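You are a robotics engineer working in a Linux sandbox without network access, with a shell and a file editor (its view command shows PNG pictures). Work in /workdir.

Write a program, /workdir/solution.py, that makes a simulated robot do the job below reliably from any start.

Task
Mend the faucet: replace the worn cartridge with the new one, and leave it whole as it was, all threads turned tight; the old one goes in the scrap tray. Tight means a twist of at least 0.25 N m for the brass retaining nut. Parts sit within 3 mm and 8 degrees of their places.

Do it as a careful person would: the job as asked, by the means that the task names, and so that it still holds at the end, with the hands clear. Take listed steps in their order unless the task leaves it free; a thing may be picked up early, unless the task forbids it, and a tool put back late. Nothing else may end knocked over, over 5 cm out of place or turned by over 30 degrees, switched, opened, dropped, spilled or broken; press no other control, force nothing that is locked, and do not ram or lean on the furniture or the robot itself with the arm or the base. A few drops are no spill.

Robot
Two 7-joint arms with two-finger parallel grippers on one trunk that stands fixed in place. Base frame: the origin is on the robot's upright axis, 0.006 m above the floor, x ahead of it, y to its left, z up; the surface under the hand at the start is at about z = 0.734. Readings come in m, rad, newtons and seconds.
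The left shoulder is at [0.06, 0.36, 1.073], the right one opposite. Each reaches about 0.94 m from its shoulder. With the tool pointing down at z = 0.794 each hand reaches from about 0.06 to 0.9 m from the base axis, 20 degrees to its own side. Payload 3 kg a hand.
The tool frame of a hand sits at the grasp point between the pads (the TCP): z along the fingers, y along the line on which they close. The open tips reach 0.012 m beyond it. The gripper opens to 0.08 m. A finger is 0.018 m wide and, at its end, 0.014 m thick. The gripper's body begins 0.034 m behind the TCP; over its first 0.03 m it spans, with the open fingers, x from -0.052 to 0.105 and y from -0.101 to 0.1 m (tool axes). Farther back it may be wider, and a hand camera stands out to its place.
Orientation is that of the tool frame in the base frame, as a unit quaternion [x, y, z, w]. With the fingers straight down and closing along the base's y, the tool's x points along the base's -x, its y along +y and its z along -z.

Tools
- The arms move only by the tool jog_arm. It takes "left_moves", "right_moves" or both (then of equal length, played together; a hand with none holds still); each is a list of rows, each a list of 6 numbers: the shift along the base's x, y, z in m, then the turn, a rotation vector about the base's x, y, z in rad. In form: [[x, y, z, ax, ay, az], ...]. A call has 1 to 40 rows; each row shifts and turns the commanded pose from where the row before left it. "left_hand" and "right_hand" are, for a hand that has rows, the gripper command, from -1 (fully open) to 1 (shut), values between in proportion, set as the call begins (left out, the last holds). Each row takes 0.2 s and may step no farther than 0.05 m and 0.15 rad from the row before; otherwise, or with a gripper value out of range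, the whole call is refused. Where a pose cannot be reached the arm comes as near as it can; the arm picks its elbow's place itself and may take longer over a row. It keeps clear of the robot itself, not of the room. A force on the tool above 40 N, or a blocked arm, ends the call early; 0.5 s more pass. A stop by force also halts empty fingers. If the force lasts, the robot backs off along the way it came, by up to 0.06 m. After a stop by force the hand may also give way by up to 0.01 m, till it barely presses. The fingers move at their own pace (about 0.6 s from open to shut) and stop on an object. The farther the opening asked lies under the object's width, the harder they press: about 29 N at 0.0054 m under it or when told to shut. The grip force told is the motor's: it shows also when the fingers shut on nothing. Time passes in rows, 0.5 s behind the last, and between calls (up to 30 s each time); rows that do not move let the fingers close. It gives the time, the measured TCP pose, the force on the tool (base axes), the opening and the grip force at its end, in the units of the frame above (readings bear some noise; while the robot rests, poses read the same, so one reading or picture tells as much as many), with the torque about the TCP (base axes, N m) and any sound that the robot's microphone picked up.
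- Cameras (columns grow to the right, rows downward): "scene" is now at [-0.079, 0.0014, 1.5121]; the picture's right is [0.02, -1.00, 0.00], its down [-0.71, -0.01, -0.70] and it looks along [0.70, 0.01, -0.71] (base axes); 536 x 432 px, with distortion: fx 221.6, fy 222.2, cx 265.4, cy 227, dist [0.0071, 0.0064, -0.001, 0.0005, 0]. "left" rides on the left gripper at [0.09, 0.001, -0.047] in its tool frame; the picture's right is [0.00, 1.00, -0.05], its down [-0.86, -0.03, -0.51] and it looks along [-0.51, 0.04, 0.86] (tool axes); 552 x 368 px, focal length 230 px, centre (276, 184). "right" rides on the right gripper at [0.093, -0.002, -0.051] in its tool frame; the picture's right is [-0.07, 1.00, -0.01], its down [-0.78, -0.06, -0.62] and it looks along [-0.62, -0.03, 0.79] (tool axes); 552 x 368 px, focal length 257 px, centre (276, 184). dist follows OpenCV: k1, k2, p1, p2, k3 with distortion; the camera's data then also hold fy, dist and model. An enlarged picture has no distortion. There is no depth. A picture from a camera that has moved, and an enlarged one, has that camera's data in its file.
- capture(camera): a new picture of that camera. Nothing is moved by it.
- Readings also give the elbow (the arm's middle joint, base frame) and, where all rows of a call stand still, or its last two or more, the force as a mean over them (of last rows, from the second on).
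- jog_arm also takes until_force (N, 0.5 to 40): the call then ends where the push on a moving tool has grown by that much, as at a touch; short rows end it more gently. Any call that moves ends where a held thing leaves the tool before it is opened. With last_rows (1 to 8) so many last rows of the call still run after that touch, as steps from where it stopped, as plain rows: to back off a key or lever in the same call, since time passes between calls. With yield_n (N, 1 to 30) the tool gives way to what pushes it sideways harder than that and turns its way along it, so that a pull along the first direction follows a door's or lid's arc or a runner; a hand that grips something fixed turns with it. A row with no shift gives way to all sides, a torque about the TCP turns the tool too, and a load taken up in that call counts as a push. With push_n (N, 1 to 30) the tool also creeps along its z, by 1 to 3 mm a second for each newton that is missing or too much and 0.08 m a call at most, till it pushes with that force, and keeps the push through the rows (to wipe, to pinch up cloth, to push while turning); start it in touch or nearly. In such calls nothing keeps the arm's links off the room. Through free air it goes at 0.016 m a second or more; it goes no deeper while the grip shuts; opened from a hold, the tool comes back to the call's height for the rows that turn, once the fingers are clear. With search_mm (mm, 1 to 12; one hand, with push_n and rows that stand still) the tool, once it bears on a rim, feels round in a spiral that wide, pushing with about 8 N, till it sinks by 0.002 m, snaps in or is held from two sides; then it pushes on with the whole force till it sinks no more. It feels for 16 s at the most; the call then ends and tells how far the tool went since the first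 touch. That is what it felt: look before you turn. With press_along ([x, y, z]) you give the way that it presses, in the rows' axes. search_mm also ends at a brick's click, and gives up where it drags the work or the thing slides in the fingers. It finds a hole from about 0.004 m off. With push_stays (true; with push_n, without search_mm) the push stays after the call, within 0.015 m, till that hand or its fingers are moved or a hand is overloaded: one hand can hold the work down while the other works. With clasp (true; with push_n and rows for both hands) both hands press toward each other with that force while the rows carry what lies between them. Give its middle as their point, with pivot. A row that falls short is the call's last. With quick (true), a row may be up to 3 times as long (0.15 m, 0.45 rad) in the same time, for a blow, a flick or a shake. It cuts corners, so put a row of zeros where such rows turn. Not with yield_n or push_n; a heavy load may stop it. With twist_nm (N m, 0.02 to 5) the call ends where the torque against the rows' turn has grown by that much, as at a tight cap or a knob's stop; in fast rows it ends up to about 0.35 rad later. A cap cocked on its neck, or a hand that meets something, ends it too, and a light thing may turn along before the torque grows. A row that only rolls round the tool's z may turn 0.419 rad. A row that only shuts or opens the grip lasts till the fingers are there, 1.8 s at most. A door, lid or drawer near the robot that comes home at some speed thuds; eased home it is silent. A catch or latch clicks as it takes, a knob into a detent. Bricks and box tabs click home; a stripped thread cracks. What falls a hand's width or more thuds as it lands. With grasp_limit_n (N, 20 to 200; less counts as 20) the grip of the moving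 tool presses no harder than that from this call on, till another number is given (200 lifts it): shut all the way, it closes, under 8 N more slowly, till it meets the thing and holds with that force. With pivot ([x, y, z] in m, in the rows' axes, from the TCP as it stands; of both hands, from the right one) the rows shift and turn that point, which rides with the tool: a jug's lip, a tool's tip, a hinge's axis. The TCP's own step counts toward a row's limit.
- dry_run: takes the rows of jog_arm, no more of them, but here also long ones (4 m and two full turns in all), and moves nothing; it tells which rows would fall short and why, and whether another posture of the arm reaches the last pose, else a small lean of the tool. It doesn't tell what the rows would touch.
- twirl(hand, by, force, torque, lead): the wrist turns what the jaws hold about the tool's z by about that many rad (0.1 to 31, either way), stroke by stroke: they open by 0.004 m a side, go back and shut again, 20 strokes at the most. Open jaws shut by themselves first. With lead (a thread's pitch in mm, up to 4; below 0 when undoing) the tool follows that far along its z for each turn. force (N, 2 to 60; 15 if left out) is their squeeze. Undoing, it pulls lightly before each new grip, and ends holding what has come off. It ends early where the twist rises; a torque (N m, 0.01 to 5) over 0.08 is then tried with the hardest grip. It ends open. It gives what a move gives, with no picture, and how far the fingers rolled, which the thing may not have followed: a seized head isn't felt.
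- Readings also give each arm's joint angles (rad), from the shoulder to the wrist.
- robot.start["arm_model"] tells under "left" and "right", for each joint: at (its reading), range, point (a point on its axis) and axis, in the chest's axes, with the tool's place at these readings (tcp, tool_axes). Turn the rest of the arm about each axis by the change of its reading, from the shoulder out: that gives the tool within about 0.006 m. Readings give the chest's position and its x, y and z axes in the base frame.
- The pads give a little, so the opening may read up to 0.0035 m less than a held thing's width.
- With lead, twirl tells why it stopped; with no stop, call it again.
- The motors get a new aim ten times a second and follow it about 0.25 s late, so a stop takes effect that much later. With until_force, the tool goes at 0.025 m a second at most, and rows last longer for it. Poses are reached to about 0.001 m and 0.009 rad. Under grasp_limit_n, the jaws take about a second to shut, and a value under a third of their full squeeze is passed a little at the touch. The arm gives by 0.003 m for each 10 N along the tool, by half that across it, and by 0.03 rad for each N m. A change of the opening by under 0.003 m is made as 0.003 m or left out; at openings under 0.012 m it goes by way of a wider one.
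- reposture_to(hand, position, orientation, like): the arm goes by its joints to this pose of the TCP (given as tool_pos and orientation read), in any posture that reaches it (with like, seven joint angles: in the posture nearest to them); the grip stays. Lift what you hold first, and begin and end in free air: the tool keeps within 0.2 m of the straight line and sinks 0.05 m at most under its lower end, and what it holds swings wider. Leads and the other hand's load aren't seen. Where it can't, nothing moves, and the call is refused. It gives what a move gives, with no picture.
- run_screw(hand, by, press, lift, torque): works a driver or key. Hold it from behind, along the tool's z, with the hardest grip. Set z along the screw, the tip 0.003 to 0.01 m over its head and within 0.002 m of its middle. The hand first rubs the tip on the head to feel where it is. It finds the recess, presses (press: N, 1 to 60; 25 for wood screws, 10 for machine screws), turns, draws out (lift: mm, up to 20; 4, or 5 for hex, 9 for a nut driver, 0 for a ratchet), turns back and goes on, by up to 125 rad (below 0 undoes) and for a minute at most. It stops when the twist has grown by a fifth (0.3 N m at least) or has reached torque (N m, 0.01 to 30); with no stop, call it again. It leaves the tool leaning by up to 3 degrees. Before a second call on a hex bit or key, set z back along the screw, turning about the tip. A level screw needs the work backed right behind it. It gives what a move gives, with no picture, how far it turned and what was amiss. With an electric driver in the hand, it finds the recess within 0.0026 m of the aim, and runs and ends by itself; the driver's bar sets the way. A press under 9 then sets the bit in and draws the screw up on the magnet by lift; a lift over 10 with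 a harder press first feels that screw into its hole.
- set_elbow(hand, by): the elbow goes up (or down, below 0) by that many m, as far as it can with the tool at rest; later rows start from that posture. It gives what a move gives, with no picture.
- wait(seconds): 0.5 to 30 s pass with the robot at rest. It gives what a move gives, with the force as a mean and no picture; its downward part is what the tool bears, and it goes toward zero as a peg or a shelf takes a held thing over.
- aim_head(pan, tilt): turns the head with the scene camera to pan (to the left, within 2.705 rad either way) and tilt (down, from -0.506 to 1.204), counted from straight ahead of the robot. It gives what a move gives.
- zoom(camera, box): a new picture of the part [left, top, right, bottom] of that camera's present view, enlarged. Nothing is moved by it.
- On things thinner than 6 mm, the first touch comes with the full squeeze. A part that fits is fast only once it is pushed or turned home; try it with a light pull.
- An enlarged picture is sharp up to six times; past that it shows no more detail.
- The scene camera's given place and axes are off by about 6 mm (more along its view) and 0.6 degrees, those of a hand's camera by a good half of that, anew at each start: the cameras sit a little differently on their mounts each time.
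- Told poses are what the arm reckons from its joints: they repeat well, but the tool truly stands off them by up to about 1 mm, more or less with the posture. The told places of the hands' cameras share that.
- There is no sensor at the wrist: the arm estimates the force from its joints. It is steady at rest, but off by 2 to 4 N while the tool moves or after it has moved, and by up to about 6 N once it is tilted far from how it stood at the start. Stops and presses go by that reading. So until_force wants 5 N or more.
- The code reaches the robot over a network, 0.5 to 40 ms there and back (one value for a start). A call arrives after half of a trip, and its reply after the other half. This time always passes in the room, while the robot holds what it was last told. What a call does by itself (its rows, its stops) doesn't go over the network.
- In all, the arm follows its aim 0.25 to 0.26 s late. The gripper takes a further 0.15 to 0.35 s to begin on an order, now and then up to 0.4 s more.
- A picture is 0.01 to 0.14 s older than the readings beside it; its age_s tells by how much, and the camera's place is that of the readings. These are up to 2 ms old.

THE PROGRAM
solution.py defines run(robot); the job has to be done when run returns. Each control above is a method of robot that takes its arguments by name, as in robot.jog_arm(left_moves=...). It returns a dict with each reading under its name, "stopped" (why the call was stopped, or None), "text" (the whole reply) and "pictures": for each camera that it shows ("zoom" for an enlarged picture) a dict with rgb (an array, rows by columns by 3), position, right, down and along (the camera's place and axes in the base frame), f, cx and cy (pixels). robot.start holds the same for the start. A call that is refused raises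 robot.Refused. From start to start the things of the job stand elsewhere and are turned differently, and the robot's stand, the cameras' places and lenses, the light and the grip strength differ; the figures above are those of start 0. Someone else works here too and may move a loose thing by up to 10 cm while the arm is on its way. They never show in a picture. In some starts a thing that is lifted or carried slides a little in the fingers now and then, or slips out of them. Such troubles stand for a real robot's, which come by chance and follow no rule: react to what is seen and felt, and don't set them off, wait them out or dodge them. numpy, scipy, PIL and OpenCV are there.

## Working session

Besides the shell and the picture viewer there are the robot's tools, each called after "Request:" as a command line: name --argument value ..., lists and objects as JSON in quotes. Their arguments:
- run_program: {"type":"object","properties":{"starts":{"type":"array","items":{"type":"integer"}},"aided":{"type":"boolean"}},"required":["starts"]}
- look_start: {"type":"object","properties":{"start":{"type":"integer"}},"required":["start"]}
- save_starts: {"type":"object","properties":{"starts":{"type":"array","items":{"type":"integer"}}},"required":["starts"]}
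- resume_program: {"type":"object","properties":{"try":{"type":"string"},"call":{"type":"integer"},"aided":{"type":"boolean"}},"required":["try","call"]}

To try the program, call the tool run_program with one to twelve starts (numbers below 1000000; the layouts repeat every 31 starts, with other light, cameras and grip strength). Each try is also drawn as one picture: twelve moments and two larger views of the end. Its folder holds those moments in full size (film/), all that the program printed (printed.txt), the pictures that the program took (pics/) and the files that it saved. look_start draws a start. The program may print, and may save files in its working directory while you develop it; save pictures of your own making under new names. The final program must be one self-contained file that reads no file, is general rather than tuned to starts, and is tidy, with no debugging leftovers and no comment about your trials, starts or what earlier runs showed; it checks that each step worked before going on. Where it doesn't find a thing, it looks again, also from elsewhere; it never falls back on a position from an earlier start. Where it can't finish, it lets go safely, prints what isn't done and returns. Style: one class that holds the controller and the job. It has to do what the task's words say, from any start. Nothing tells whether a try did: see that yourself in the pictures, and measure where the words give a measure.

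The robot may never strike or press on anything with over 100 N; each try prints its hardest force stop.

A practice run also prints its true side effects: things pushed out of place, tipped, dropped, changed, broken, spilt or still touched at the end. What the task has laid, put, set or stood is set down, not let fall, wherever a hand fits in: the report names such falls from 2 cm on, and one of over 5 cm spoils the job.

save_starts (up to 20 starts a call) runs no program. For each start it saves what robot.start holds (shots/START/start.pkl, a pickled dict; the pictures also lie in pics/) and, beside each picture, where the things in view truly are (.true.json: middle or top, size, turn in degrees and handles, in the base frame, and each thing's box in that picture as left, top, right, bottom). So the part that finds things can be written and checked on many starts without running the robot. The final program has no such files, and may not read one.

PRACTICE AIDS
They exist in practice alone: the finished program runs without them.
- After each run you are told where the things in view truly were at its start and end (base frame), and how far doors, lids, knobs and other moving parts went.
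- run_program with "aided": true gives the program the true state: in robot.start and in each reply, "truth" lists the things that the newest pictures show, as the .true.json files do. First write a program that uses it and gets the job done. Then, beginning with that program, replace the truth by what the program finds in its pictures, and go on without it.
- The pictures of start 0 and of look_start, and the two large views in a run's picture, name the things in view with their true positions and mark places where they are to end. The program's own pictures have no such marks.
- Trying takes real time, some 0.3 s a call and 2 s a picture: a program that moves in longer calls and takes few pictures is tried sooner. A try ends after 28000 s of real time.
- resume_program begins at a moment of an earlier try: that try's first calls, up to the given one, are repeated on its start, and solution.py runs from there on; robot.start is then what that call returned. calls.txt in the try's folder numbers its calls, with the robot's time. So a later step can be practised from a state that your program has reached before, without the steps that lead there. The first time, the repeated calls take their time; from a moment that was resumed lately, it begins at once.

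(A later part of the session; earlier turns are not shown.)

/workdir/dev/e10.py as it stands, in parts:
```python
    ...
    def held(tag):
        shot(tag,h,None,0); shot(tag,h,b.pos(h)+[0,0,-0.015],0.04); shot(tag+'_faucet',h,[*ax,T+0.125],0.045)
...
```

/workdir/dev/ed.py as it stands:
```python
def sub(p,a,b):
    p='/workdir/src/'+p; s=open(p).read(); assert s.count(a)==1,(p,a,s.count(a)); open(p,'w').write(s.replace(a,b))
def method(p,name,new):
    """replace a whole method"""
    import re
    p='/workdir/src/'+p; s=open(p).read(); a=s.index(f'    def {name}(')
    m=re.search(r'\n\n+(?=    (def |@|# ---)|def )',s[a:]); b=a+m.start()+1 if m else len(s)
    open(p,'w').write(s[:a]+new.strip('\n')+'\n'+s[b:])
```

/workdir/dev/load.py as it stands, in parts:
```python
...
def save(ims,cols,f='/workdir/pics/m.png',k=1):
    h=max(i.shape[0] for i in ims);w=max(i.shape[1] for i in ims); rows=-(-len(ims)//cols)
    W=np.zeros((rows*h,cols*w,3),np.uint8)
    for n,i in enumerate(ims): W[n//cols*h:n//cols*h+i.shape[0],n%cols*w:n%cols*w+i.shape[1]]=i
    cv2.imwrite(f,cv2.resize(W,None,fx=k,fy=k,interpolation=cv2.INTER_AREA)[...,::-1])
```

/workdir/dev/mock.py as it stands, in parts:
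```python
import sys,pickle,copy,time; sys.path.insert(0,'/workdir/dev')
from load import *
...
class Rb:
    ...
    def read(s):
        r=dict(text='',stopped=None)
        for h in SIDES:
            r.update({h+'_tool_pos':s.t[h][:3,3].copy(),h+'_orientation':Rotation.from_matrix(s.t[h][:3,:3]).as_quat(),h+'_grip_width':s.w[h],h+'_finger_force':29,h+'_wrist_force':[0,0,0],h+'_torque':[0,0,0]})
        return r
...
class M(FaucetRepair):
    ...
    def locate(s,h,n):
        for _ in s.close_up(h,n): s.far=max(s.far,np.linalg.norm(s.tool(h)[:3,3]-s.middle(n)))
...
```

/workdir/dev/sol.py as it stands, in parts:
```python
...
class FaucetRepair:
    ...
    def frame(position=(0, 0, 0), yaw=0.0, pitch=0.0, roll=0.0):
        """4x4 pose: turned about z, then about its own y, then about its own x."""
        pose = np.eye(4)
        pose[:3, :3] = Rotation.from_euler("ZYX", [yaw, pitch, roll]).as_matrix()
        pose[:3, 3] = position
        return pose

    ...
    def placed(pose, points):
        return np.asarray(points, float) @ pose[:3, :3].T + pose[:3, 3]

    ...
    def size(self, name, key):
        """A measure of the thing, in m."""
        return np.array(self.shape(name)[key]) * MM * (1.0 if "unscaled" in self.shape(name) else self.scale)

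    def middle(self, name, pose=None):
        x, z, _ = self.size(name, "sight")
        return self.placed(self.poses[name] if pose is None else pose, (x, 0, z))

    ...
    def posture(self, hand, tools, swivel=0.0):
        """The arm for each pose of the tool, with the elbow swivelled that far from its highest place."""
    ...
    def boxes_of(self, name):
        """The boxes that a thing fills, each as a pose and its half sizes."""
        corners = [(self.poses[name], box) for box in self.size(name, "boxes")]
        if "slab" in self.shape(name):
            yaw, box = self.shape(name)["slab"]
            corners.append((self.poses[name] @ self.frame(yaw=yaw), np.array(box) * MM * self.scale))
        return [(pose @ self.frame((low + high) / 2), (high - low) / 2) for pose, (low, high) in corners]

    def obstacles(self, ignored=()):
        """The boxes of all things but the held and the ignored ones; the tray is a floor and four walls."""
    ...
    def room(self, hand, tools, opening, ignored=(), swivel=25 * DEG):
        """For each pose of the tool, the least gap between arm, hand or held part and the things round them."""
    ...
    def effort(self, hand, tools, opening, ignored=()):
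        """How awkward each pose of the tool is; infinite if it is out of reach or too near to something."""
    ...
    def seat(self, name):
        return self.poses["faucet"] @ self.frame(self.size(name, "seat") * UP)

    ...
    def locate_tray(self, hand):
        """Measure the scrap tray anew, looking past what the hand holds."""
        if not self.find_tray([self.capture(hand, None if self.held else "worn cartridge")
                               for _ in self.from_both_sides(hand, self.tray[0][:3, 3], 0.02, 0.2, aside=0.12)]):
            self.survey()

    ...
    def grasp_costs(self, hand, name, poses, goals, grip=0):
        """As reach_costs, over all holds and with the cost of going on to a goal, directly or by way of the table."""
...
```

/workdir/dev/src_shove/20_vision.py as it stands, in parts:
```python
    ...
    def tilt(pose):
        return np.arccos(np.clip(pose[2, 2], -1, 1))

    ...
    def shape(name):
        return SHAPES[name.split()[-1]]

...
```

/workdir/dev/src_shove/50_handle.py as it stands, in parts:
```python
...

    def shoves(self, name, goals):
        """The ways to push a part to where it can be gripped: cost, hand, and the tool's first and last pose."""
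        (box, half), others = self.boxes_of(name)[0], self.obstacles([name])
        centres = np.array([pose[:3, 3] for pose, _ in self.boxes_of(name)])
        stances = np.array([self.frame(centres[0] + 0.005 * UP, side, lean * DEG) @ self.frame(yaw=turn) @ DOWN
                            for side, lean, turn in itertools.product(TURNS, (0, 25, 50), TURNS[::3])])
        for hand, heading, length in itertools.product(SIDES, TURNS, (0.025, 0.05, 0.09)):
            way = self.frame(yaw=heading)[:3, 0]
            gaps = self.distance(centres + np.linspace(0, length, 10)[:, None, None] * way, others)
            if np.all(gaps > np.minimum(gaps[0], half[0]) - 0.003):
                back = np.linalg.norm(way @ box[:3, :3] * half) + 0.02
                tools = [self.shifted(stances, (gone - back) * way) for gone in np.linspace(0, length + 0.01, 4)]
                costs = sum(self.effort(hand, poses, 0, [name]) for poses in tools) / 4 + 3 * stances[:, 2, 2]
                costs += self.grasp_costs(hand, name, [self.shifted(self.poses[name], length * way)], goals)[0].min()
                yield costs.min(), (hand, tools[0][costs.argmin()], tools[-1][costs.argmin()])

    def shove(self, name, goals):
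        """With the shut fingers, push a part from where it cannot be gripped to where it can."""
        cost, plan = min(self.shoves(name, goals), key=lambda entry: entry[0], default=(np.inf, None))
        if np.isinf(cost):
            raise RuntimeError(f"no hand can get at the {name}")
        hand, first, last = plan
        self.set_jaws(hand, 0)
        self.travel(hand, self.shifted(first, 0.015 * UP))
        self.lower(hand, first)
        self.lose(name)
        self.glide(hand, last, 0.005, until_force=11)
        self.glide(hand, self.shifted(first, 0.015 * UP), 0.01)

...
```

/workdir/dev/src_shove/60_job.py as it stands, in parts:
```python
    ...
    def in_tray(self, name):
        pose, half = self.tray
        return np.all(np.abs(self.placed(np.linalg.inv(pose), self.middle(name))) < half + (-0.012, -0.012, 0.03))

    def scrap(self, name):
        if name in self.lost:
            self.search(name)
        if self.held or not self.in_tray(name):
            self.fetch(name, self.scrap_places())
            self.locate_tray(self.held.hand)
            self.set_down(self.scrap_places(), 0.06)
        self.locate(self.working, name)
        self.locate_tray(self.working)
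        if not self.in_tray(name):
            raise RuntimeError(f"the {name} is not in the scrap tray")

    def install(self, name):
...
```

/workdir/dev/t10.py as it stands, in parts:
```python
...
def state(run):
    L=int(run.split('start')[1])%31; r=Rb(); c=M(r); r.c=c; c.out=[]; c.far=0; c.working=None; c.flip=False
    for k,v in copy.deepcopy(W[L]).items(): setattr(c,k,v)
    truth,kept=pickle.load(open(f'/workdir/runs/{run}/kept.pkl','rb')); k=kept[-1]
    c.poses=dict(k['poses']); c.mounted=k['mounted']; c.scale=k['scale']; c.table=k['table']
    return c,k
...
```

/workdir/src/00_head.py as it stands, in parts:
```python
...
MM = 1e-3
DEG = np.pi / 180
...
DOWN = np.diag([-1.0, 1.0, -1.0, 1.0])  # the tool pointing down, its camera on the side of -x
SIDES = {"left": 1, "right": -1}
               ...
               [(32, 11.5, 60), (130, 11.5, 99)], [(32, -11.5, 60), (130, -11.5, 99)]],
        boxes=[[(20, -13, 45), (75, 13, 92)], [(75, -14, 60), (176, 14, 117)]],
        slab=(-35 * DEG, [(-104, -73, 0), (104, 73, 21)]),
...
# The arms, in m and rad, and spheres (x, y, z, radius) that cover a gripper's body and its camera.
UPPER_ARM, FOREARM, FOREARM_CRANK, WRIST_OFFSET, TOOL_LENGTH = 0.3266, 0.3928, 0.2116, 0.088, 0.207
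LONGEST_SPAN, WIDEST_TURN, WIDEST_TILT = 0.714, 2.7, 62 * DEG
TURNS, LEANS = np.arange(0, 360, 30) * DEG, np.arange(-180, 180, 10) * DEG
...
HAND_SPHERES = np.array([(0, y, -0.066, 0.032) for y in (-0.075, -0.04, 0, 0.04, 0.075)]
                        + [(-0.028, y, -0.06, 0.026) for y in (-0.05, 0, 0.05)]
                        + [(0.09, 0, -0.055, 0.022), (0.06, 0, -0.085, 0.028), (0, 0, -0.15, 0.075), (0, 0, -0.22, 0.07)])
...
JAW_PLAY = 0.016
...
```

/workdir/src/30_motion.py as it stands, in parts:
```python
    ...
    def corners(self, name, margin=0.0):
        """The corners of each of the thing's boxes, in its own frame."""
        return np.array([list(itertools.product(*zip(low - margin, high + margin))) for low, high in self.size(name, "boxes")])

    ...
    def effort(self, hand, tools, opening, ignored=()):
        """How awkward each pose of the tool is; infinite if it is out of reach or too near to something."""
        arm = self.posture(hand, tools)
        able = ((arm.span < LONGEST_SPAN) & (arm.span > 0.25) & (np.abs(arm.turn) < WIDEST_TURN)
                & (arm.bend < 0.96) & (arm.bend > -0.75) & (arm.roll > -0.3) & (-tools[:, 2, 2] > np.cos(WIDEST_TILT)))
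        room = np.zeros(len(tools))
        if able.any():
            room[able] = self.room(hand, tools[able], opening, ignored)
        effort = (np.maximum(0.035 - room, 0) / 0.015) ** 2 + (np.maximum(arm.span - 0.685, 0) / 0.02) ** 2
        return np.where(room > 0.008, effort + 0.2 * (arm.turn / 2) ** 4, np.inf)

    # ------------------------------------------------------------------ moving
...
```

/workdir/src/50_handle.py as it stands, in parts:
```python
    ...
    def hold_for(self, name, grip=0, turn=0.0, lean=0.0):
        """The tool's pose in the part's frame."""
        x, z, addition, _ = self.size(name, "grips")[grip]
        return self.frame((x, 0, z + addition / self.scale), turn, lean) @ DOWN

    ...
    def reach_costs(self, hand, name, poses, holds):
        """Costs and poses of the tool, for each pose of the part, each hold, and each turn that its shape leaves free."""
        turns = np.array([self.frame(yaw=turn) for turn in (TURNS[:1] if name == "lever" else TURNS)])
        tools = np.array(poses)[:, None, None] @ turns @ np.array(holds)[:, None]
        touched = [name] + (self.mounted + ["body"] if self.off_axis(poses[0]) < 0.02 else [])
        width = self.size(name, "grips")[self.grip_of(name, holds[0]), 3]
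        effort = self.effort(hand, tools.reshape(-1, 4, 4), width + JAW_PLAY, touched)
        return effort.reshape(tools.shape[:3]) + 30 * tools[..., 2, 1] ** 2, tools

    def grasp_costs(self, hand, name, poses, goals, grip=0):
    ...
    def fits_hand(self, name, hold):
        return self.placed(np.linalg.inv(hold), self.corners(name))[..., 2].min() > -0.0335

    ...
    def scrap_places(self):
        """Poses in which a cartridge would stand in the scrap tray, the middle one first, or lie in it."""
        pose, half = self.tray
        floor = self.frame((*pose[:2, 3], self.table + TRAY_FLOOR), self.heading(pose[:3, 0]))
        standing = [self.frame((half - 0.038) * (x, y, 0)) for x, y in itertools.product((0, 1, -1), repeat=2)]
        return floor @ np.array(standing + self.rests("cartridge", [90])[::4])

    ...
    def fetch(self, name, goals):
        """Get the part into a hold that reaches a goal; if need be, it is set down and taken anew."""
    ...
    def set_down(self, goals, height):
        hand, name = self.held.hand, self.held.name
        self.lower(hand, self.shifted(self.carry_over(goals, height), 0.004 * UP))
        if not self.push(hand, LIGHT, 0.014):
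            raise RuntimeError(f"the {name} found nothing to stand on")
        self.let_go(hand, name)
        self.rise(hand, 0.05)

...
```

```bash
cd /workdir && cat > /tmp/e.py <<'EOF'
import sys,re; sys.path.insert(0,'/workdir/dev')
from ed import *
sub('50_handle.py','''        turns = np.array([self.frame(yaw=turn) for turn in (TURNS[:1] if name == "lever" else TURNS)])
''','''        step = 360 if name == "lever" else 30 if abs(poses[0][2, 2]) > 0.5 else 15
        turns = np.array([self.frame(yaw=turn * DEG) for turn in range(0, 360, step)])
''')
method('60_job.py','scrap','''
    def scrap(self, name):
        """Set the part down in the scrap tray."""
        if self.held or name in self.lost or not self.in_tray(name):
            self.fetch(name, self.scrap_places())
            self.locate_tray(self.held.hand)
            self.set_down(self.scrap_places(), 0.06)
        self.locate(self.working, name)
        self.locate_tray(self.working)
        if not self.in_tray(name):
            raise RuntimeError(f"the {name} is not in the scrap tray")
''')
EOF
python /tmp/e.py; OMP_NUM_THREADS=1 python dev/t12.py 'range(5)' | grep -v take/cheapest | cut -c1-350; OMP_NUM_THREADS=1 python dev/t10.py 62 63 64 65 66 67 71 72 75 76 | grep -v "min cost" | cut -c1-200;  OMP_NUM_THREADS=1 python dev/mock.py 10 | cut -c1-250
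```

```text
ok 8/2 nut p180 at -53,62 nut:l40 ->0.70,0.41 LIMIT 0.562 2.93 0.92 LIMIT 0.547 2.93 0.96 LIMIT 0.516 2.68 0.99 LIMIT 0.511 2.27 1.00 LIMIT 0.501 2.99 1.00 LIMIT 0.488 2.75 0.99 LIMIT 0.481 2.50 0.99 worn:l0
FAIL 11/3 worn cartridge p90 at -28,56 worn:l30 fetch/set_aside/cheapest
[(('dome', 'FAIL'), 5), (('dome', 'ok'), 11), (('lever', 'FAIL'), 7), (('lever', 'ok'), 9), (('new cartridge', 'FAIL'), 11), (('new cartridge', 'ok'), 5), (('nut', 'FAIL'), 4), (('nut', 'ok'), 12), (('worn cartridge', 'FAIL'), 8), (('worn cartridge', 'ok'), 8)]
== 62 worn cartridge [0.554 0.107 0.018] axis [ 0.458 -0.889  0.   ]
0/10 [90] new:r30 [180] nut:l60 ->0.72,0.46 LIMIT 0.402 -0.32 0.99 LIMIT 0.402 -0.53 1.00 LIMIT 0.403 -0.33 1.00 LIMIT 0.408 -0.18 0.99 LIMIT 0.412 -0.53 0.99 nut:l50 [180] dome:l60 ->0.50,-0.17 dome:l60 lever:r0 OK t328 cpu3 span0.702 far0.17
1/10 [90] new:l0 ->0.57,0.31 new:l50 [180] nut:r20 ->0.84,-0.20 nut:r30 ->0.67,-0.60 nut:r50 [90] LIMIT 0.598 -1.65 0.99 LIMIT 0.592 -1.62 0.99 LIMIT 0.587 -1.66 0.99 LIMIT 0.581 -1.81 0.99 LIMIT 0.577 -1.99 0.99 dome:l42 LIMIT 0.554 -2.24 0.99 LIMIT
2/10 [90] new:r42 [90] nut:r60 [90] dome:r25 ->0.55,0.07 dome:r60 lever:r0 OK t294 cpu3 span0.692 far0.17
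3/10 [90] new:r50 [90] nut:l60 [90] dome:r33 lever:r0 OK t259 cpu2 span0.699 far0.16
4/10 [90] new:r50 [90] nut:l10 ->0.50,-0.14 nut:l60 [90] dome:r25 ->0.53,-0.35 dome:r60 lever:r0 OK t337 cpu3 span0.654 far0.17
5/10 [90] new:l0 ->0.69,0.56 new:l50 [90] nut:l33 [180] dome:l60 ->0.69,0.58 dome:l60 lever:l0 OK t313 cpu3 span0.703 far0.16
6/10 [90] new:l20 ->0.49,0.39 new:l50 [90] nut:l10 ->0.57,0.43 nut:l60 [180] dome:r60 ->0.61,-0.38 dome:r60 lever:r0 OK t361 cpu4 span0.714 far0.17
7/10 [90] new:l10 ->0.60,0.47 new:l50 [90] nut:l10 ->0.53,0.35 nut:l60 [180] dome:l60 ->0.69,0.49 dome:l60 lever:l0 OK t348 cpu3 span0.705 far0.26
8/10 [90] new:r42 [90] nut:r60 [180] dome:r60 ->0.71,-0.41 dome:r60 lever:r0 OK t285 cpu2 span0.700 far0.17
9/10 [90] new:r50 [90] nut:r42 [90] dome:r52 lever:r0 OK t272 cpu2 span0.687 far0.17
10/10 [90] new:l10 ->0.61,0.36 new:l50 [90] nut:l18 ->0.53,0.38 nut:l60 [180] dome:l60 ->0.72,0.55 dome:l60 lever:l0 OK t359 cpu3 span0.713 far0.26
11/10 [90] new:l10 ->0.57,-0.28 new:l50 [90] nut:l30 [180] dome:l60 ->0.69,0.66 dome:l60 lever:l0 OK t342 cpu3 span0.709 far0.17
12/10 [90] new:l10 ->0.71,0.22 new:l50 [90] nut:r20 ->0.66,-0.55 nut:r60 [180] dome:r50 ->0.56,0.20 dome:r60 ->0.52,0.28 dome:l60 lever:r0 OK t408 cpu4 span0.710 far0.17
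13/10 [90] new:l30 [180] nut:l50 ->0.87,0.17 nut:l60 ->0.67,0.52 nut:l60 [90] dome:l30 lever:l0 OK t330 cpu3 span0.709 far0.17
14/10 [90] new:r42 [90] nut:r60 [180] dome:l60 ->0.50,0.47 dome:l50 lever:l0 OK t316 cpu3 span0.694 far0.17
15/10 [90] new:l10 ->0.49,0.56 new:l50 [90] nut:l60 [180] dome:l60 ->0.67,0.63 dome:l60 lever:l0 OK t327 cpu3 span0.709 far0.17Traceback (most recent call last):
  File "/workdir/dev/t10.py", line 19, in <module>
    t=t[able]; room=c.room(h,t,c.jaws_for(name),[name]); i=room.argmax()
                               ^^^^^^^^^^
AttributeError: 'M' object has no attribute 'jaws_for'
```

```bash
cd /workdir && cat > /tmp/e.py <<'EOF'
import sys,re; sys.path.insert(0,'/workdir/dev')
from ed import *
sub('50_handle.py','''        return effort.reshape(tools.shape[:3]) + 30 * tools[..., 2, 1] ** 2, tools
''','''        return effort.reshape(tools.shape[:3]) + 30 * tools[..., 2, 1] ** 2 + 8 * self.tilt(tools @ DOWN) ** 4, tools
''')
sub('20_vision.py','np.clip(pose[2, 2], -1, 1)','np.clip(pose[..., 2, 2], -1, 1)')
EOF
python /tmp/e.py; sed -i 's/c.jaws_for(name)/0.03/' dev/t10.py; OMP_NUM_THREADS=1 python dev/t10.py 62 63 64 65 66 67 71 72 75 76 | grep -v "min cost" | cut -c1-160 | paste - - | sed 's/axis \[[^]]*\]//';  OMP_NUM_THREADS=1 python dev/mock.py 0,1,2,3,4,11,12 > /tmp/m.out; grep -c OK /tmp/m.out; grep -v OK /tmp/m.out | cut -c1-250; grep -E "^[0-9]+/[0-4] .*(LIMIT|Trouble)" /tmp/m.out | cut -c1-250
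```

```text
== 62 worn cartridge [0.554 0.107 0.018] 	[] the hand has no room or no reach there ['scrap', 'fetch', 'take', 'cheapest']
== 63 lever [ 0.622 -0.004  0.012] 	[] the hand has no room or no reach there ['install', 'fetch', 'take', 'cheapest']
== 64 lever [ 0.628 -0.048  0.02 ] 	[] the hand has no room or no reach there ['install', 'fetch', 'take', 'cheapest']
== 65 new cartridge [ 0.786 -0.188  0.016] 	[] the hand has no room or no reach there ['install', 'fetch', 'take', 'cheapest']
== 66 worn cartridge [0.528 0.222 0.016] 	[] the hand has no room or no reach there ['scrap', 'fetch', 'take', 'cheapest']
== 67 nut [0.608 0.207 0.014] 	[] the hand has no room or no reach there ['install', 'fetch', 'take', 'cheapest']
== 71 worn cartridge [0.563 0.18  0.017] 	OK ['worn:r20', '->0.46,0.05', 'worn:l50']
== 72 dome [0.537 0.337 0.055] 	OK ['dome:l60', '->0.72,0.55', 'dome:l50']
== 75 dome [0.78  0.125 0.028] 	OK ['dome:l25', '->0.52,0.32', 'dome:l50']
== 76 worn cartridge [0.672 0.146 0.018] 	[] the hand has no room or no reach there ['scrap', 'fetch', 'take', 'cheapest']
112
```

```bash
cd /workdir && cat dev/tw.py | head -30; python dev/tw.py '026_*' | cut -c1-260
```

```text
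import re,numpy as np,glob,sys
for f in sorted(glob.glob(f'/workdir/runs/{sys.argv[1]}/log.txt')):
    L=open(f).read().split('\n'); print(f.split('/')[-2])
    def show(lines):
        o=[]
        for l in lines:
            m=re.match(r"  #(\d+) [\d.]+ (\w+) \w (?:\(\d+, (\[[^\]]*\])\))?.* F (\[[^\]]*\]) M (\[[^\]]*\]) w ([\d.]+).* q7 (\S+)",l)
            if not m: continue
            mv=eval(m[3]) if m[3] else [0]*6
            tag='J' if '_hand' in l else f't{mv[5]:.0f}' if abs(mv[5])>0.4 else 'dn' if mv[2]<0 else 'up' if mv[2]>0 else 'w'
            o.append(f"{tag}{'!' if 'stopped' in l else ''}:{eval(m[5])[2]}/{float(m[7])*57.3:.1f}")
        print('   ',' '.join(o))
    i=[k for k,l in enumerate(L) if l.startswith('> draw_tight')]
    if i: j=next(k for k in range(i[-1],len(L)) if L[k].startswith('> locate')); show(L[i[-1]-2:j])
    i=next(k for k,l in enumerate(L) if l.startswith('> unscrew')); j=next(k for k in range(i,len(L)) if L[k].startswith('< push')); show(L[j-1:j+4])
026_start1
    t-140!:0.02/-128.0 dn:-0.19/-128.2 dn:-0.09/-128.2 dn:0.14/-128.2 dn:-0.04/-128.2 dn:-0.13/-128.2 t-1:0.18/-127.5 t-1:0.27/-126.8 t-1:0.26/-125.8 t-1:0.37/-125.0 t-1:0.39/-124.3 t-1:0.61/-123.3 t-1:0.67/-122.5 up:0.63/-122.2 J:0.0/-121.7 up:-0.01/-121.8
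    dn:0.13/87.9 t15:0.14/74.8 up:0.2/74.7 t256:-0.01/-159.2
026_start32
    t-140!:-0.19/-96.4 dn:-0.03/-96.5 dn:-0.12/-96.5 dn:-0.01/-96.6 dn:-0.02/-96.6 dn:-0.05/-96.6 t-1:0.52/-96.4 t-1:0.58/-95.9 up:0.43/-95.7 J:0.16/-94.8 up:-0.22/-94.9
    dn:-0.03/87.1 t15:-0.08/73.5 up:-0.07/73.5 t255:-0.06/-158.1
026_start34
    t-140!:-0.14/-119.7 dn:-0.03/-119.8 dn:-0.23/-119.8 dn:-0.23/-119.8 dn:-0.19/-119.8 dn:-0.13/-119.8 t-1:0.27/-119.7 t-1:0.5/-118.9 t-1:0.5/-118.3 up:0.41/-118.0 J:0.07/-117.9 up:0.08/-117.5
    dn:0.06/96.0 t15:-0.02/82.8 up:-0.01/82.8 t255:-0.05/-150.6
026_start35
    t-140:0.6/-171.5 dn:0.45/-171.7 dn:0.55/-171.8 t-1:0.62/-172.2 t-1:0.62/-173.2 up:0.64/-173.3 J:0.0/-174.0 up:-0.25/-176.2
    dn:0.2/-176.1 t15:0.11/-162.5 up:0.1/-162.4 t255:-0.02/70.6
026_start37
    t-140!:-0.17/11.2 dn:-0.22/11.3 dn:-0.18/11.4 dn:-0.11/11.5 dn:-0.22/11.5 dn:-0.23/11.5 t-1:0.55/11.4 t-1:0.57/10.8 up:0.42/10.7 J:0.13/9.8 up:-0.08/10.7
    dn:0.03/-183.5 t15:0.02/-169.6 up:-0.06/-169.5 t255:0.03/65.9
026_start38
    t-130!:-0.4/-157.4 dn:-0.26/-157.3 dn:-0.19/-157.2 dn:-0.16/-157.1 dn:-0.08/-157.0 dn:-0.2/-157.0 t-1:0.28/-157.0 t-1:0.48/-157.5 t-1:0.73/-158.5 t-1:0.68/-159.3 up:0.5/-159.4 J:-0.01/-160.6 up:-0.27/-161.4
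    dn:0.06/-189.5 t15:-0.01/-175.2 up:-0.03/-175.2 t255:-0.16/63.3
026_start39
    t-140!:-0.31/-79.7 dn:-0.23/-79.8 dn:-0.23/-79.9 dn:-0.21/-79.9 dn:-0.11/-80.0 dn:-0.06/-80.0 t-1:0.28/-80.0 t-1:0.49/-79.4 t-1:0.47/-78.5 t-1:0.63/-77.6 t-1:0.59/-76.8 up:0.51/-76.6 J:0.06/-75.6 up:0.05/-76.2
    dn:-0.01/97.6 t15:-0.03/84.4 up:-0.05/84.2 t255:-0.05/-146.8
026_start42
    t-140!:-0.31/2.8 dn:-0.1/2.9 dn:-0.25/2.9 dn:-0.09/3.0 dn:-0.1/3.0 dn:-0.06/3.1 t-1:0.36/3.1 t-1:0.55/2.6 t-1:0.6/2.0 up:0.49/1.9 J:-0.05/0.9 up:-0.05/1.0
    dn:0.1/-188.6 t15:-0.04/-174.3 up:-0.03/-174.2 t255:0.08/61.6
026_start43
    t-130!:-0.31/-26.2 dn:-0.38/-26.3 dn:-0.05/-26.3 dn:-0.4/-26.3 dn:-0.07/-26.4 dn:0.11/-26.4 t-1:0.17/-26.1 t-1:0.21/-25.4 t-1:0.31/-24.6 t-1:0.46/-23.6 t-1:0.53/-22.9 t-1:0.57/-22.1 up:0.3/-21.9 J:-0.06/-21.0 up:-0.22/-19.8
    dn:-0.12/95.3 t15:0.03/81.8 up:-0.05/81.7 t255:-0.24/-152.3
026_start44
    t-140!:-0.43/40.9 dn:-0.37/41.1 dn:-0.01/41.2 dn:-0.27/41.2 dn:-0.34/41.2 dn:-0.01/41.2 t-1:-0.13/40.8 t-1:0.29/39.9 t-1:0.31/39.1 t-1:0.39/38.4 t-1:0.51/37.5 t-1:0.46/36.4 t-1:0.57/35.6 t-1:0.59/34.9 up:0.44/34.7 J:-0.02/33.8 up:-0.16/34.0
    dn:-0.07/-166.6 t15:0.11/-152.7 up:0.08/-152.6 t255:0.04/83.4
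026_start45
    dn:-0.11/92.8 t15:-0.1/79.5 up:-0.06/79.4 t255:-0.12/-154.9
026_start46
    t-140!:-0.31/68.9 dn:-0.26/69.0 dn:-0.27/69.0 dn:-0.22/69.1 dn:-0.15/69.1 dn:-0.16/69.1 t-1:0.18/69.1 t-1:0.44/68.4 t-1:0.6/67.4 t-1:0.57/66.7 up:0.4/66.5 J:0.1/65.7 up:-0.1/66.3
    dn:-0.04/-169.0 t15:0.03/-155.6 up:0.08/-155.5 t255:-0.19/76.3
```

```bash
cd /workdir && cat > dev/t14.py <<'EOF'
from t10 import *
def plan(s,name):
    im=np.full((300,300,3),255,np.uint8); o=s.middle(name)[:2]
    px=lambda p:np.round(150-600*(p[...,:2]-o)[...,::-1]).astype(np.int32)
    for boxes,col in ((s.obstacles([name]),(0,0,0)),(s.boxes_of(name),(255,0,0))):
        for p,h in boxes:
            c=s.placed(p,list(itertools.product(*zip(-h,h)))); cv2.polylines(im,[cv2.convexHull(px(c))],True,col)
    cv2.rectangle(im,(0,0),(299,299),(0,0,255)); return im
ims=[]
for run in sys.argv[1:]:
    c,k=state('027_start'+run); name=k['args'][0]; ims.append(plan(c,name))
    goals=c.scrap_places() if 'worn' in name else [c.seat(name)]
    for h,g in itertools.product(SIDES,(0,1)):
        costs,tools=c.grasp_costs(h,name,[c.poses[name]],goals,g); t=tools.reshape(-1,4,4); ok=(np.abs(t[:,2,1])<0.3)&(t[:,2,2]<-0.45); t=t[ok]
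        a=c.posture(h,t); able=(a.span<LONGEST_SPAN)&(np.abs(a.turn)<WIDEST_TURN)&(a.bend<0.96)&(a.roll>-0.3)
        if not able.any(): continue
        w=c.size(name,'grips')[g,3]+JAW_PLAY; t=t[able]; room=c.room(h,t,w,[name]); i=room.argmax()
        od=c.distance; got=[]
        c.distance=lambda p,b,flat=False:(got.append((p,b)),od(p,b,flat))[1]; c.room(h,t[i:i+1],w,[name]); del c.distance
        p,b=got[0]; rad=np.r_[[.005,.009]*2,HAND_SPHERES[:,3],[.06,.06,.045,.05,.065,.07,.08]*2]; d=od(p,b)[0]-rad
        print(run,name,h,g,'room',round(room[i]*1e3),'tilt',round(c.tilt(t[i]@DOWN)/DEG),{int(j):round(d[j]*1e3) for j in np.flatnonzero(d<0.008)})
save(ims,4)
EOF
python dev/t14.py 62 63 64 65 66 67 76
```

```text
62 worn cartridge left 0 room -27 tilt 10 {0: -5, 1: 8, 6: -26, 7: -26, 10: -18, 11: -12, 12: 4, 13: -27, 14: -25}
62 worn cartridge left 1 room -20 tilt 52 {3: 1, 4: -16, 5: -15, 9: -13, 12: -20, 13: -11}
62 worn cartridge right 0 room -26 tilt 10 {2: -5, 3: 8, 5: -26, 6: -26, 9: -7, 10: -23, 12: -22, 13: -16, 14: -25}
62 worn cartridge right 1 room -1 tilt 42 {5: 1, 6: 5, 9: 6, 12: 7, 13: -1}
63 lever left 0 room -5 tilt 39 {0: -5, 1: -3, 2: -4, 3: 4, 7: 8, 8: -1}
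63 lever left 1 room -35 tilt 7 {0: -5, 1: 6, 2: -1, 3: -8, 4: -32, 5: -17, 8: 5, 9: -15, 11: 0, 16: -9, 17: -35, 18: -33, 23: -16, 24: -1, 25: 3}
63 lever right 0 room -12 tilt 20 {0: -5, 1: 0, 2: -4, 3: 5, 7: 2, 8: -12, 19: 4}
63 lever right 1 room -32 tilt 53 {0: -5, 1: -2, 2: -1, 3: -9, 4: -32, 5: -27, 6: 1, 7: -26, 8: -32, 9: -26, 10: -10, 11: -24, 14: -17, 15: 8, 16: -13, 23: -11}
64 lever left 0 room -5 tilt 30 {0: -5, 1: 6, 12: -3}
64 lever left 1 room -32 tilt 0 {2: 0, 3: 1, 4: -32, 5: -29, 6: 6, 9: -26, 10: -11, 14: -14}
64 lever right 0 room -5 tilt 30 {2: -5, 3: 6}
64 lever right 1 room -32 tilt 20 {2: 0, 3: 1, 4: -32, 5: -16, 9: -26, 10: 8, 14: -2}
65 new cartridge right 0 room -29 tilt 33 {2: -5, 3: -2, 4: -29, 5: -9, 8: 1, 9: -20, 11: -5, 14: -25}
65 new cartridge right 1 room -7 tilt 42 {0: -5, 1: 0, 3: 3, 5: 6, 7: 4, 8: -1, 9: -7, 10: 4, 13: -1}
66 worn cartridge left 0 room -8 tilt 10 {0: 5, 1: -8, 9: 2, 14: 5}
66 worn cartridge left 1 room -2 tilt 30 {0: 1, 1: 4, 7: 4, 9: 1}
66 worn cartridge right 0 room 0 tilt 15 {0: 6, 1: 0}
66 worn cartridge right 1 room 1 tilt 20 {2: 1, 3: 4, 9: 3}
67 nut left 0 room -36 tilt 10 {0: 0, 1: -4, 2: 3, 3: -7, 7: 3, 8: -10, 12: -22, 13: -11, 17: -12, 18: 0}
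67 nut left 1 room 5 tilt 20 {12: 5}
67 nut right 0 room -36 tilt 10 {2: -4, 3: -9, 4: -30, 5: -9, 9: 3, 12: -22, 13: -4, 17: -20, 18: -28, 19: -33, 20: -20, 24: -19, 25: -23, 26: -33, 27: -25, 28: 2}
67 nut right 1 room -9 tilt 20 {0: -5, 1: 2, 7: 6, 8: -9, 11: -3, 12: 3, 18: 6, 19: -6, 20: -5, 26: 2, 27: -3}
76 worn cartridge left 0 room -1 tilt 18 {0: -1, 1: -1}
76 worn cartridge left 1 room 5 tilt 10 {1: 5, 3: 5}
76 worn cartridge right 0 room -8 tilt 18 {2: 0, 3: -8, 5: 4, 9: -5}
76 worn cartridge right 1 room 5 tilt 10 {1: 5, 3: 5}
```

View /workdir/pics/m.png

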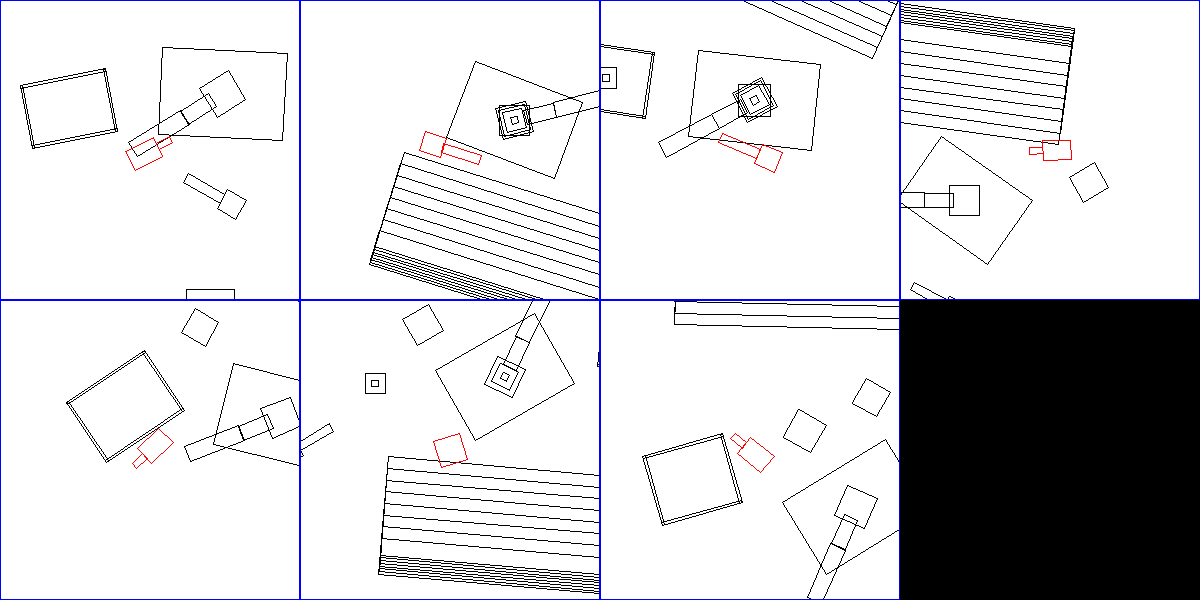

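```bash
cd /workdir
cat > dev/t15.py <<'EOF'
from t10 import *
import t12,textwrap,traceback
s=open('/workdir/dev/src_shove/50_handle.py').read(); code=textwrap.dedent(s[s.index('    def shoves('):s.index('    def shove(')])
exec(code,vars(sol))
for run in sys.argv[1:]:
    c,k=state('027_start'+run); name=k['args'][0]
    goals=c.scrap_places() if 'worn' in name else [c.seat(name)]
    p=[x for x in sol.shoves(c,name,goals) if np.isfinite(x[0])]
    print(run,name,len(p),p and round(min(x[0] for x in p),1))
EOF
python dev/t15.py 62 63 64 65 66 67 76; sed -n 1,75p src/50_handle.py
```

```text
62 worn cartridge 0 []
63 lever 0 []
64 lever 0 []
65 new cartridge 0 []
66 worn cartridge 0 []
67 nut 0 []
76 worn cartridge 7 16.9

    # ------------------------------------------------------------------ choosing grasps

    def hold_for(self, name, grip=0, turn=0.0, lean=0.0):
        """The tool's pose in the part's frame."""
        x, z, addition, _ = self.size(name, "grips")[grip]
        return self.frame((x, 0, z + addition / self.scale), turn, lean) @ DOWN

    def grip_of(self, name, hold):
        """The number of the grip that the hold is nearest to."""
        return min((0, 1), key=lambda grip: np.linalg.norm((self.hold_for(name, grip) - hold)[:3, 3]))

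    def width_at(self, name, tool):
        return self.size(name, "grips")[self.grip_of(name, np.linalg.inv(self.poses[name]) @ tool), 3]

    def reach_costs(self, hand, name, poses, holds):
        """Costs and poses of the tool, for each pose of the part, each hold, and each turn that its shape leaves free."""
        step = 360 if name == "lever" else 30 if abs(poses[0][2, 2]) > 0.5 else 15
        turns = np.array([self.frame(yaw=turn * DEG) for turn in range(0, 360, step)])
        tools = np.array(poses)[:, None, None] @ turns @ np.array(holds)[:, None]
        touched = [name] + (self.mounted + ["body"] if self.off_axis(poses[0]) < 0.02 else [])
        width = self.size(name, "grips")[self.grip_of(name, holds[0]), 3]
        effort = self.effort(hand, tools.reshape(-1, 4, 4), width + JAW_PLAY, touched)
        return effort.reshape(tools.shape[:3]) + 30 * tools[..., 2, 1] ** 2 + 8 * self.tilt(tools @ DOWN) ** 4, tools

    def grasp_costs(self, hand, name, poses, goals, grip=0):
        """As reach_costs, over all holds and with the cost of going on to a goal, directly or by way of the table."""
        choices = itertools.product(TURNS[[0, 1, 5, 6, 7, 11] if grip == 0 else [0, 6]] if name == "lever" else [0], LEANS)
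        choices = np.array([choice for choice in choices if self.fits_hand(name, self.hold_for(name, grip, *choice))])
        holds = [self.hold_for(name, grip, *choice) for choice in choices]
        onward = np.minimum(self.reach_costs(hand, name, goals, holds)[0].min((0, 2)), 9)
        turns, leans = choices.T
        costs, tools = self.reach_costs(hand, name, poses, holds)
        return costs + (onward + 0.5 * np.sin(turns / 2) + 20 * np.sin(turns) ** 2 + 12 * leans ** 2)[:, None], tools

    def fits_hand(self, name, hold):
        return self.placed(np.linalg.inv(hold), self.corners(name))[..., 2].min() > -0.0335

    @staticmethod
    def cheapest(costs, choices):
        if not np.isfinite(costs.min(initial=np.inf)):
            raise RuntimeError("the hand has no room or no reach there")
        return choices[np.unravel_index(costs.argmin(), costs.shape)]

    def spots(self, name, pitch):
        """Poses in which the part would rest on bare table, with costs for being cramped, far off or near the edge."""
        points = self.grid_at(0.0)[::7, ::7]
        gap = np.minimum(self.bare[::7, ::7], self.distance(points, self.obstacles(), flat=True))
        gap -= self.size(name, "sight")[2]
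        away = np.linalg.norm(points - self.poses["faucet"][:3, 3], axis=2)
        costs = 5 * away + (np.maximum(0.045 - gap, 0) / 0.02) ** 2 + 30 * np.maximum(0.49 - points[..., 0], 0)
        free = (gap > 0.012) & (away < 0.52)
        if not free.any():
            raise RuntimeError("there is no bare table near the faucet")
        rests = self.rests(name, [pitch])[::8]
        poses = [self.shifted(rest, point) for point in points[free] for rest in rests]
        return np.repeat(costs[free], len(rests)), np.array(poses)

    def scrap_places(self):
        """Poses in which a cartridge would stand in the scrap tray, the middle one first, or lie in it."""
        pose, half = self.tray
        floor = self.frame((*pose[:2, 3], self.table + TRAY_FLOOR), self.heading(pose[:3, 0]))
        standing = [self.frame((half - 0.038) * (x, y, 0)) for x, y in itertools.product((0, 1, -1), repeat=2)]
        return floor @ np.array(standing + self.rests("cartridge", [90])[::4])

    # ------------------------------------------------------------------ taking and setting down

    def approach(self, hand, name, tool):
        self.travel(hand, self.over(hand, tool, HOVER))
        self.set_jaws(hand, self.width_at(name, tool) + JAW_PLAY)
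        self.lower(hand, tool)

    def grip(self, hand, name):
        self.set_jaws(hand, 0)
        if abs(self.opening(hand) - self.width_at(name, self.tool(hand))) > 0.003:
```

```bash
cd /workdir && cat > /tmp/e.py <<'EOF'
import sys,re; sys.path.insert(0,'/workdir/dev')
from ed import *
sub('00_head.py','[[(20, -13, 45), (75, 13, 92)], [(75, -14, 60), (176, 14, 117)]]','[[(20, -13, 0), (75, 13, 92)], [(75, -14, 0), (176, 14, 117)]]')
sub('30_motion.py','''        return np.where(room > 0.008, effort + 0.2 * (arm.turn / 2) ** 4, np.inf)
''','''        return np.where(room > max(8 - 1.5 * self.failures, 0) * MM, effort + 0.2 * (arm.turn / 2) ** 4, np.inf)
''')
method('50_handle.py','grasp_costs','''
    def holds(self, name, grip):
        """The holds at that grip that leave the part clear of the palm, each with a cost for being askew."""
        turns = [(0, 30, 150, 180, 210, 330), (0, 180)][grip] if name == "lever" else [0]
        for turn, lean in itertools.product(np.array(turns) * DEG, LEANS):
            hold = self.hold_for(name, grip, turn, lean)
            if self.placed(np.linalg.inv(hold), self.corners(name))[..., 2].min() > -PALM:
                yield hold, 0.5 * np.sin(turn / 2) + 20 * np.sin(turn) ** 2 + 12 * lean ** 2

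    def grasp_costs(self, hand, name, poses, goals, grip=0):
        """As reach_costs, over all holds and with the cost of going on to a goal, directly or by way of the table."""
        holds, askew = zip(*self.holds(name, grip))
        onward = np.minimum(self.reach_costs(hand, name, goals, holds)[0].min((0, 2)), 9)
        costs, tools = self.reach_costs(hand, name, poses, holds)
        return costs + (onward + askew)[:, None], tools
''')
p='/workdir/src/50_handle.py'; s=open(p).read(); a=s.index('    def fits_hand('); b=s.index('    @staticmethod\n    def cheapest'); open(p,'w').write(s[:a]+s[b:])
sub('00_head.py','WRIST_OFFSET, TOOL_LENGTH = 0.3266, 0.3928, 0.2116, 0.088, 0.207','WRIST_OFFSET, TOOL_LENGTH, PALM = 0.3266, 0.3928, 0.2116, 0.088, 0.207, 0.0335')
EOF
python /tmp/e.py; OMP_NUM_THREADS=1 python dev/mock.py 0,11 > /tmp/m.out; grep -c OK /tmp/m.out; sed -i '/^ATTEMPTS=5/d' dev/drop.py; ./mk.sh dev dev/drop.py
```

```text
32
1485 solution.py
```

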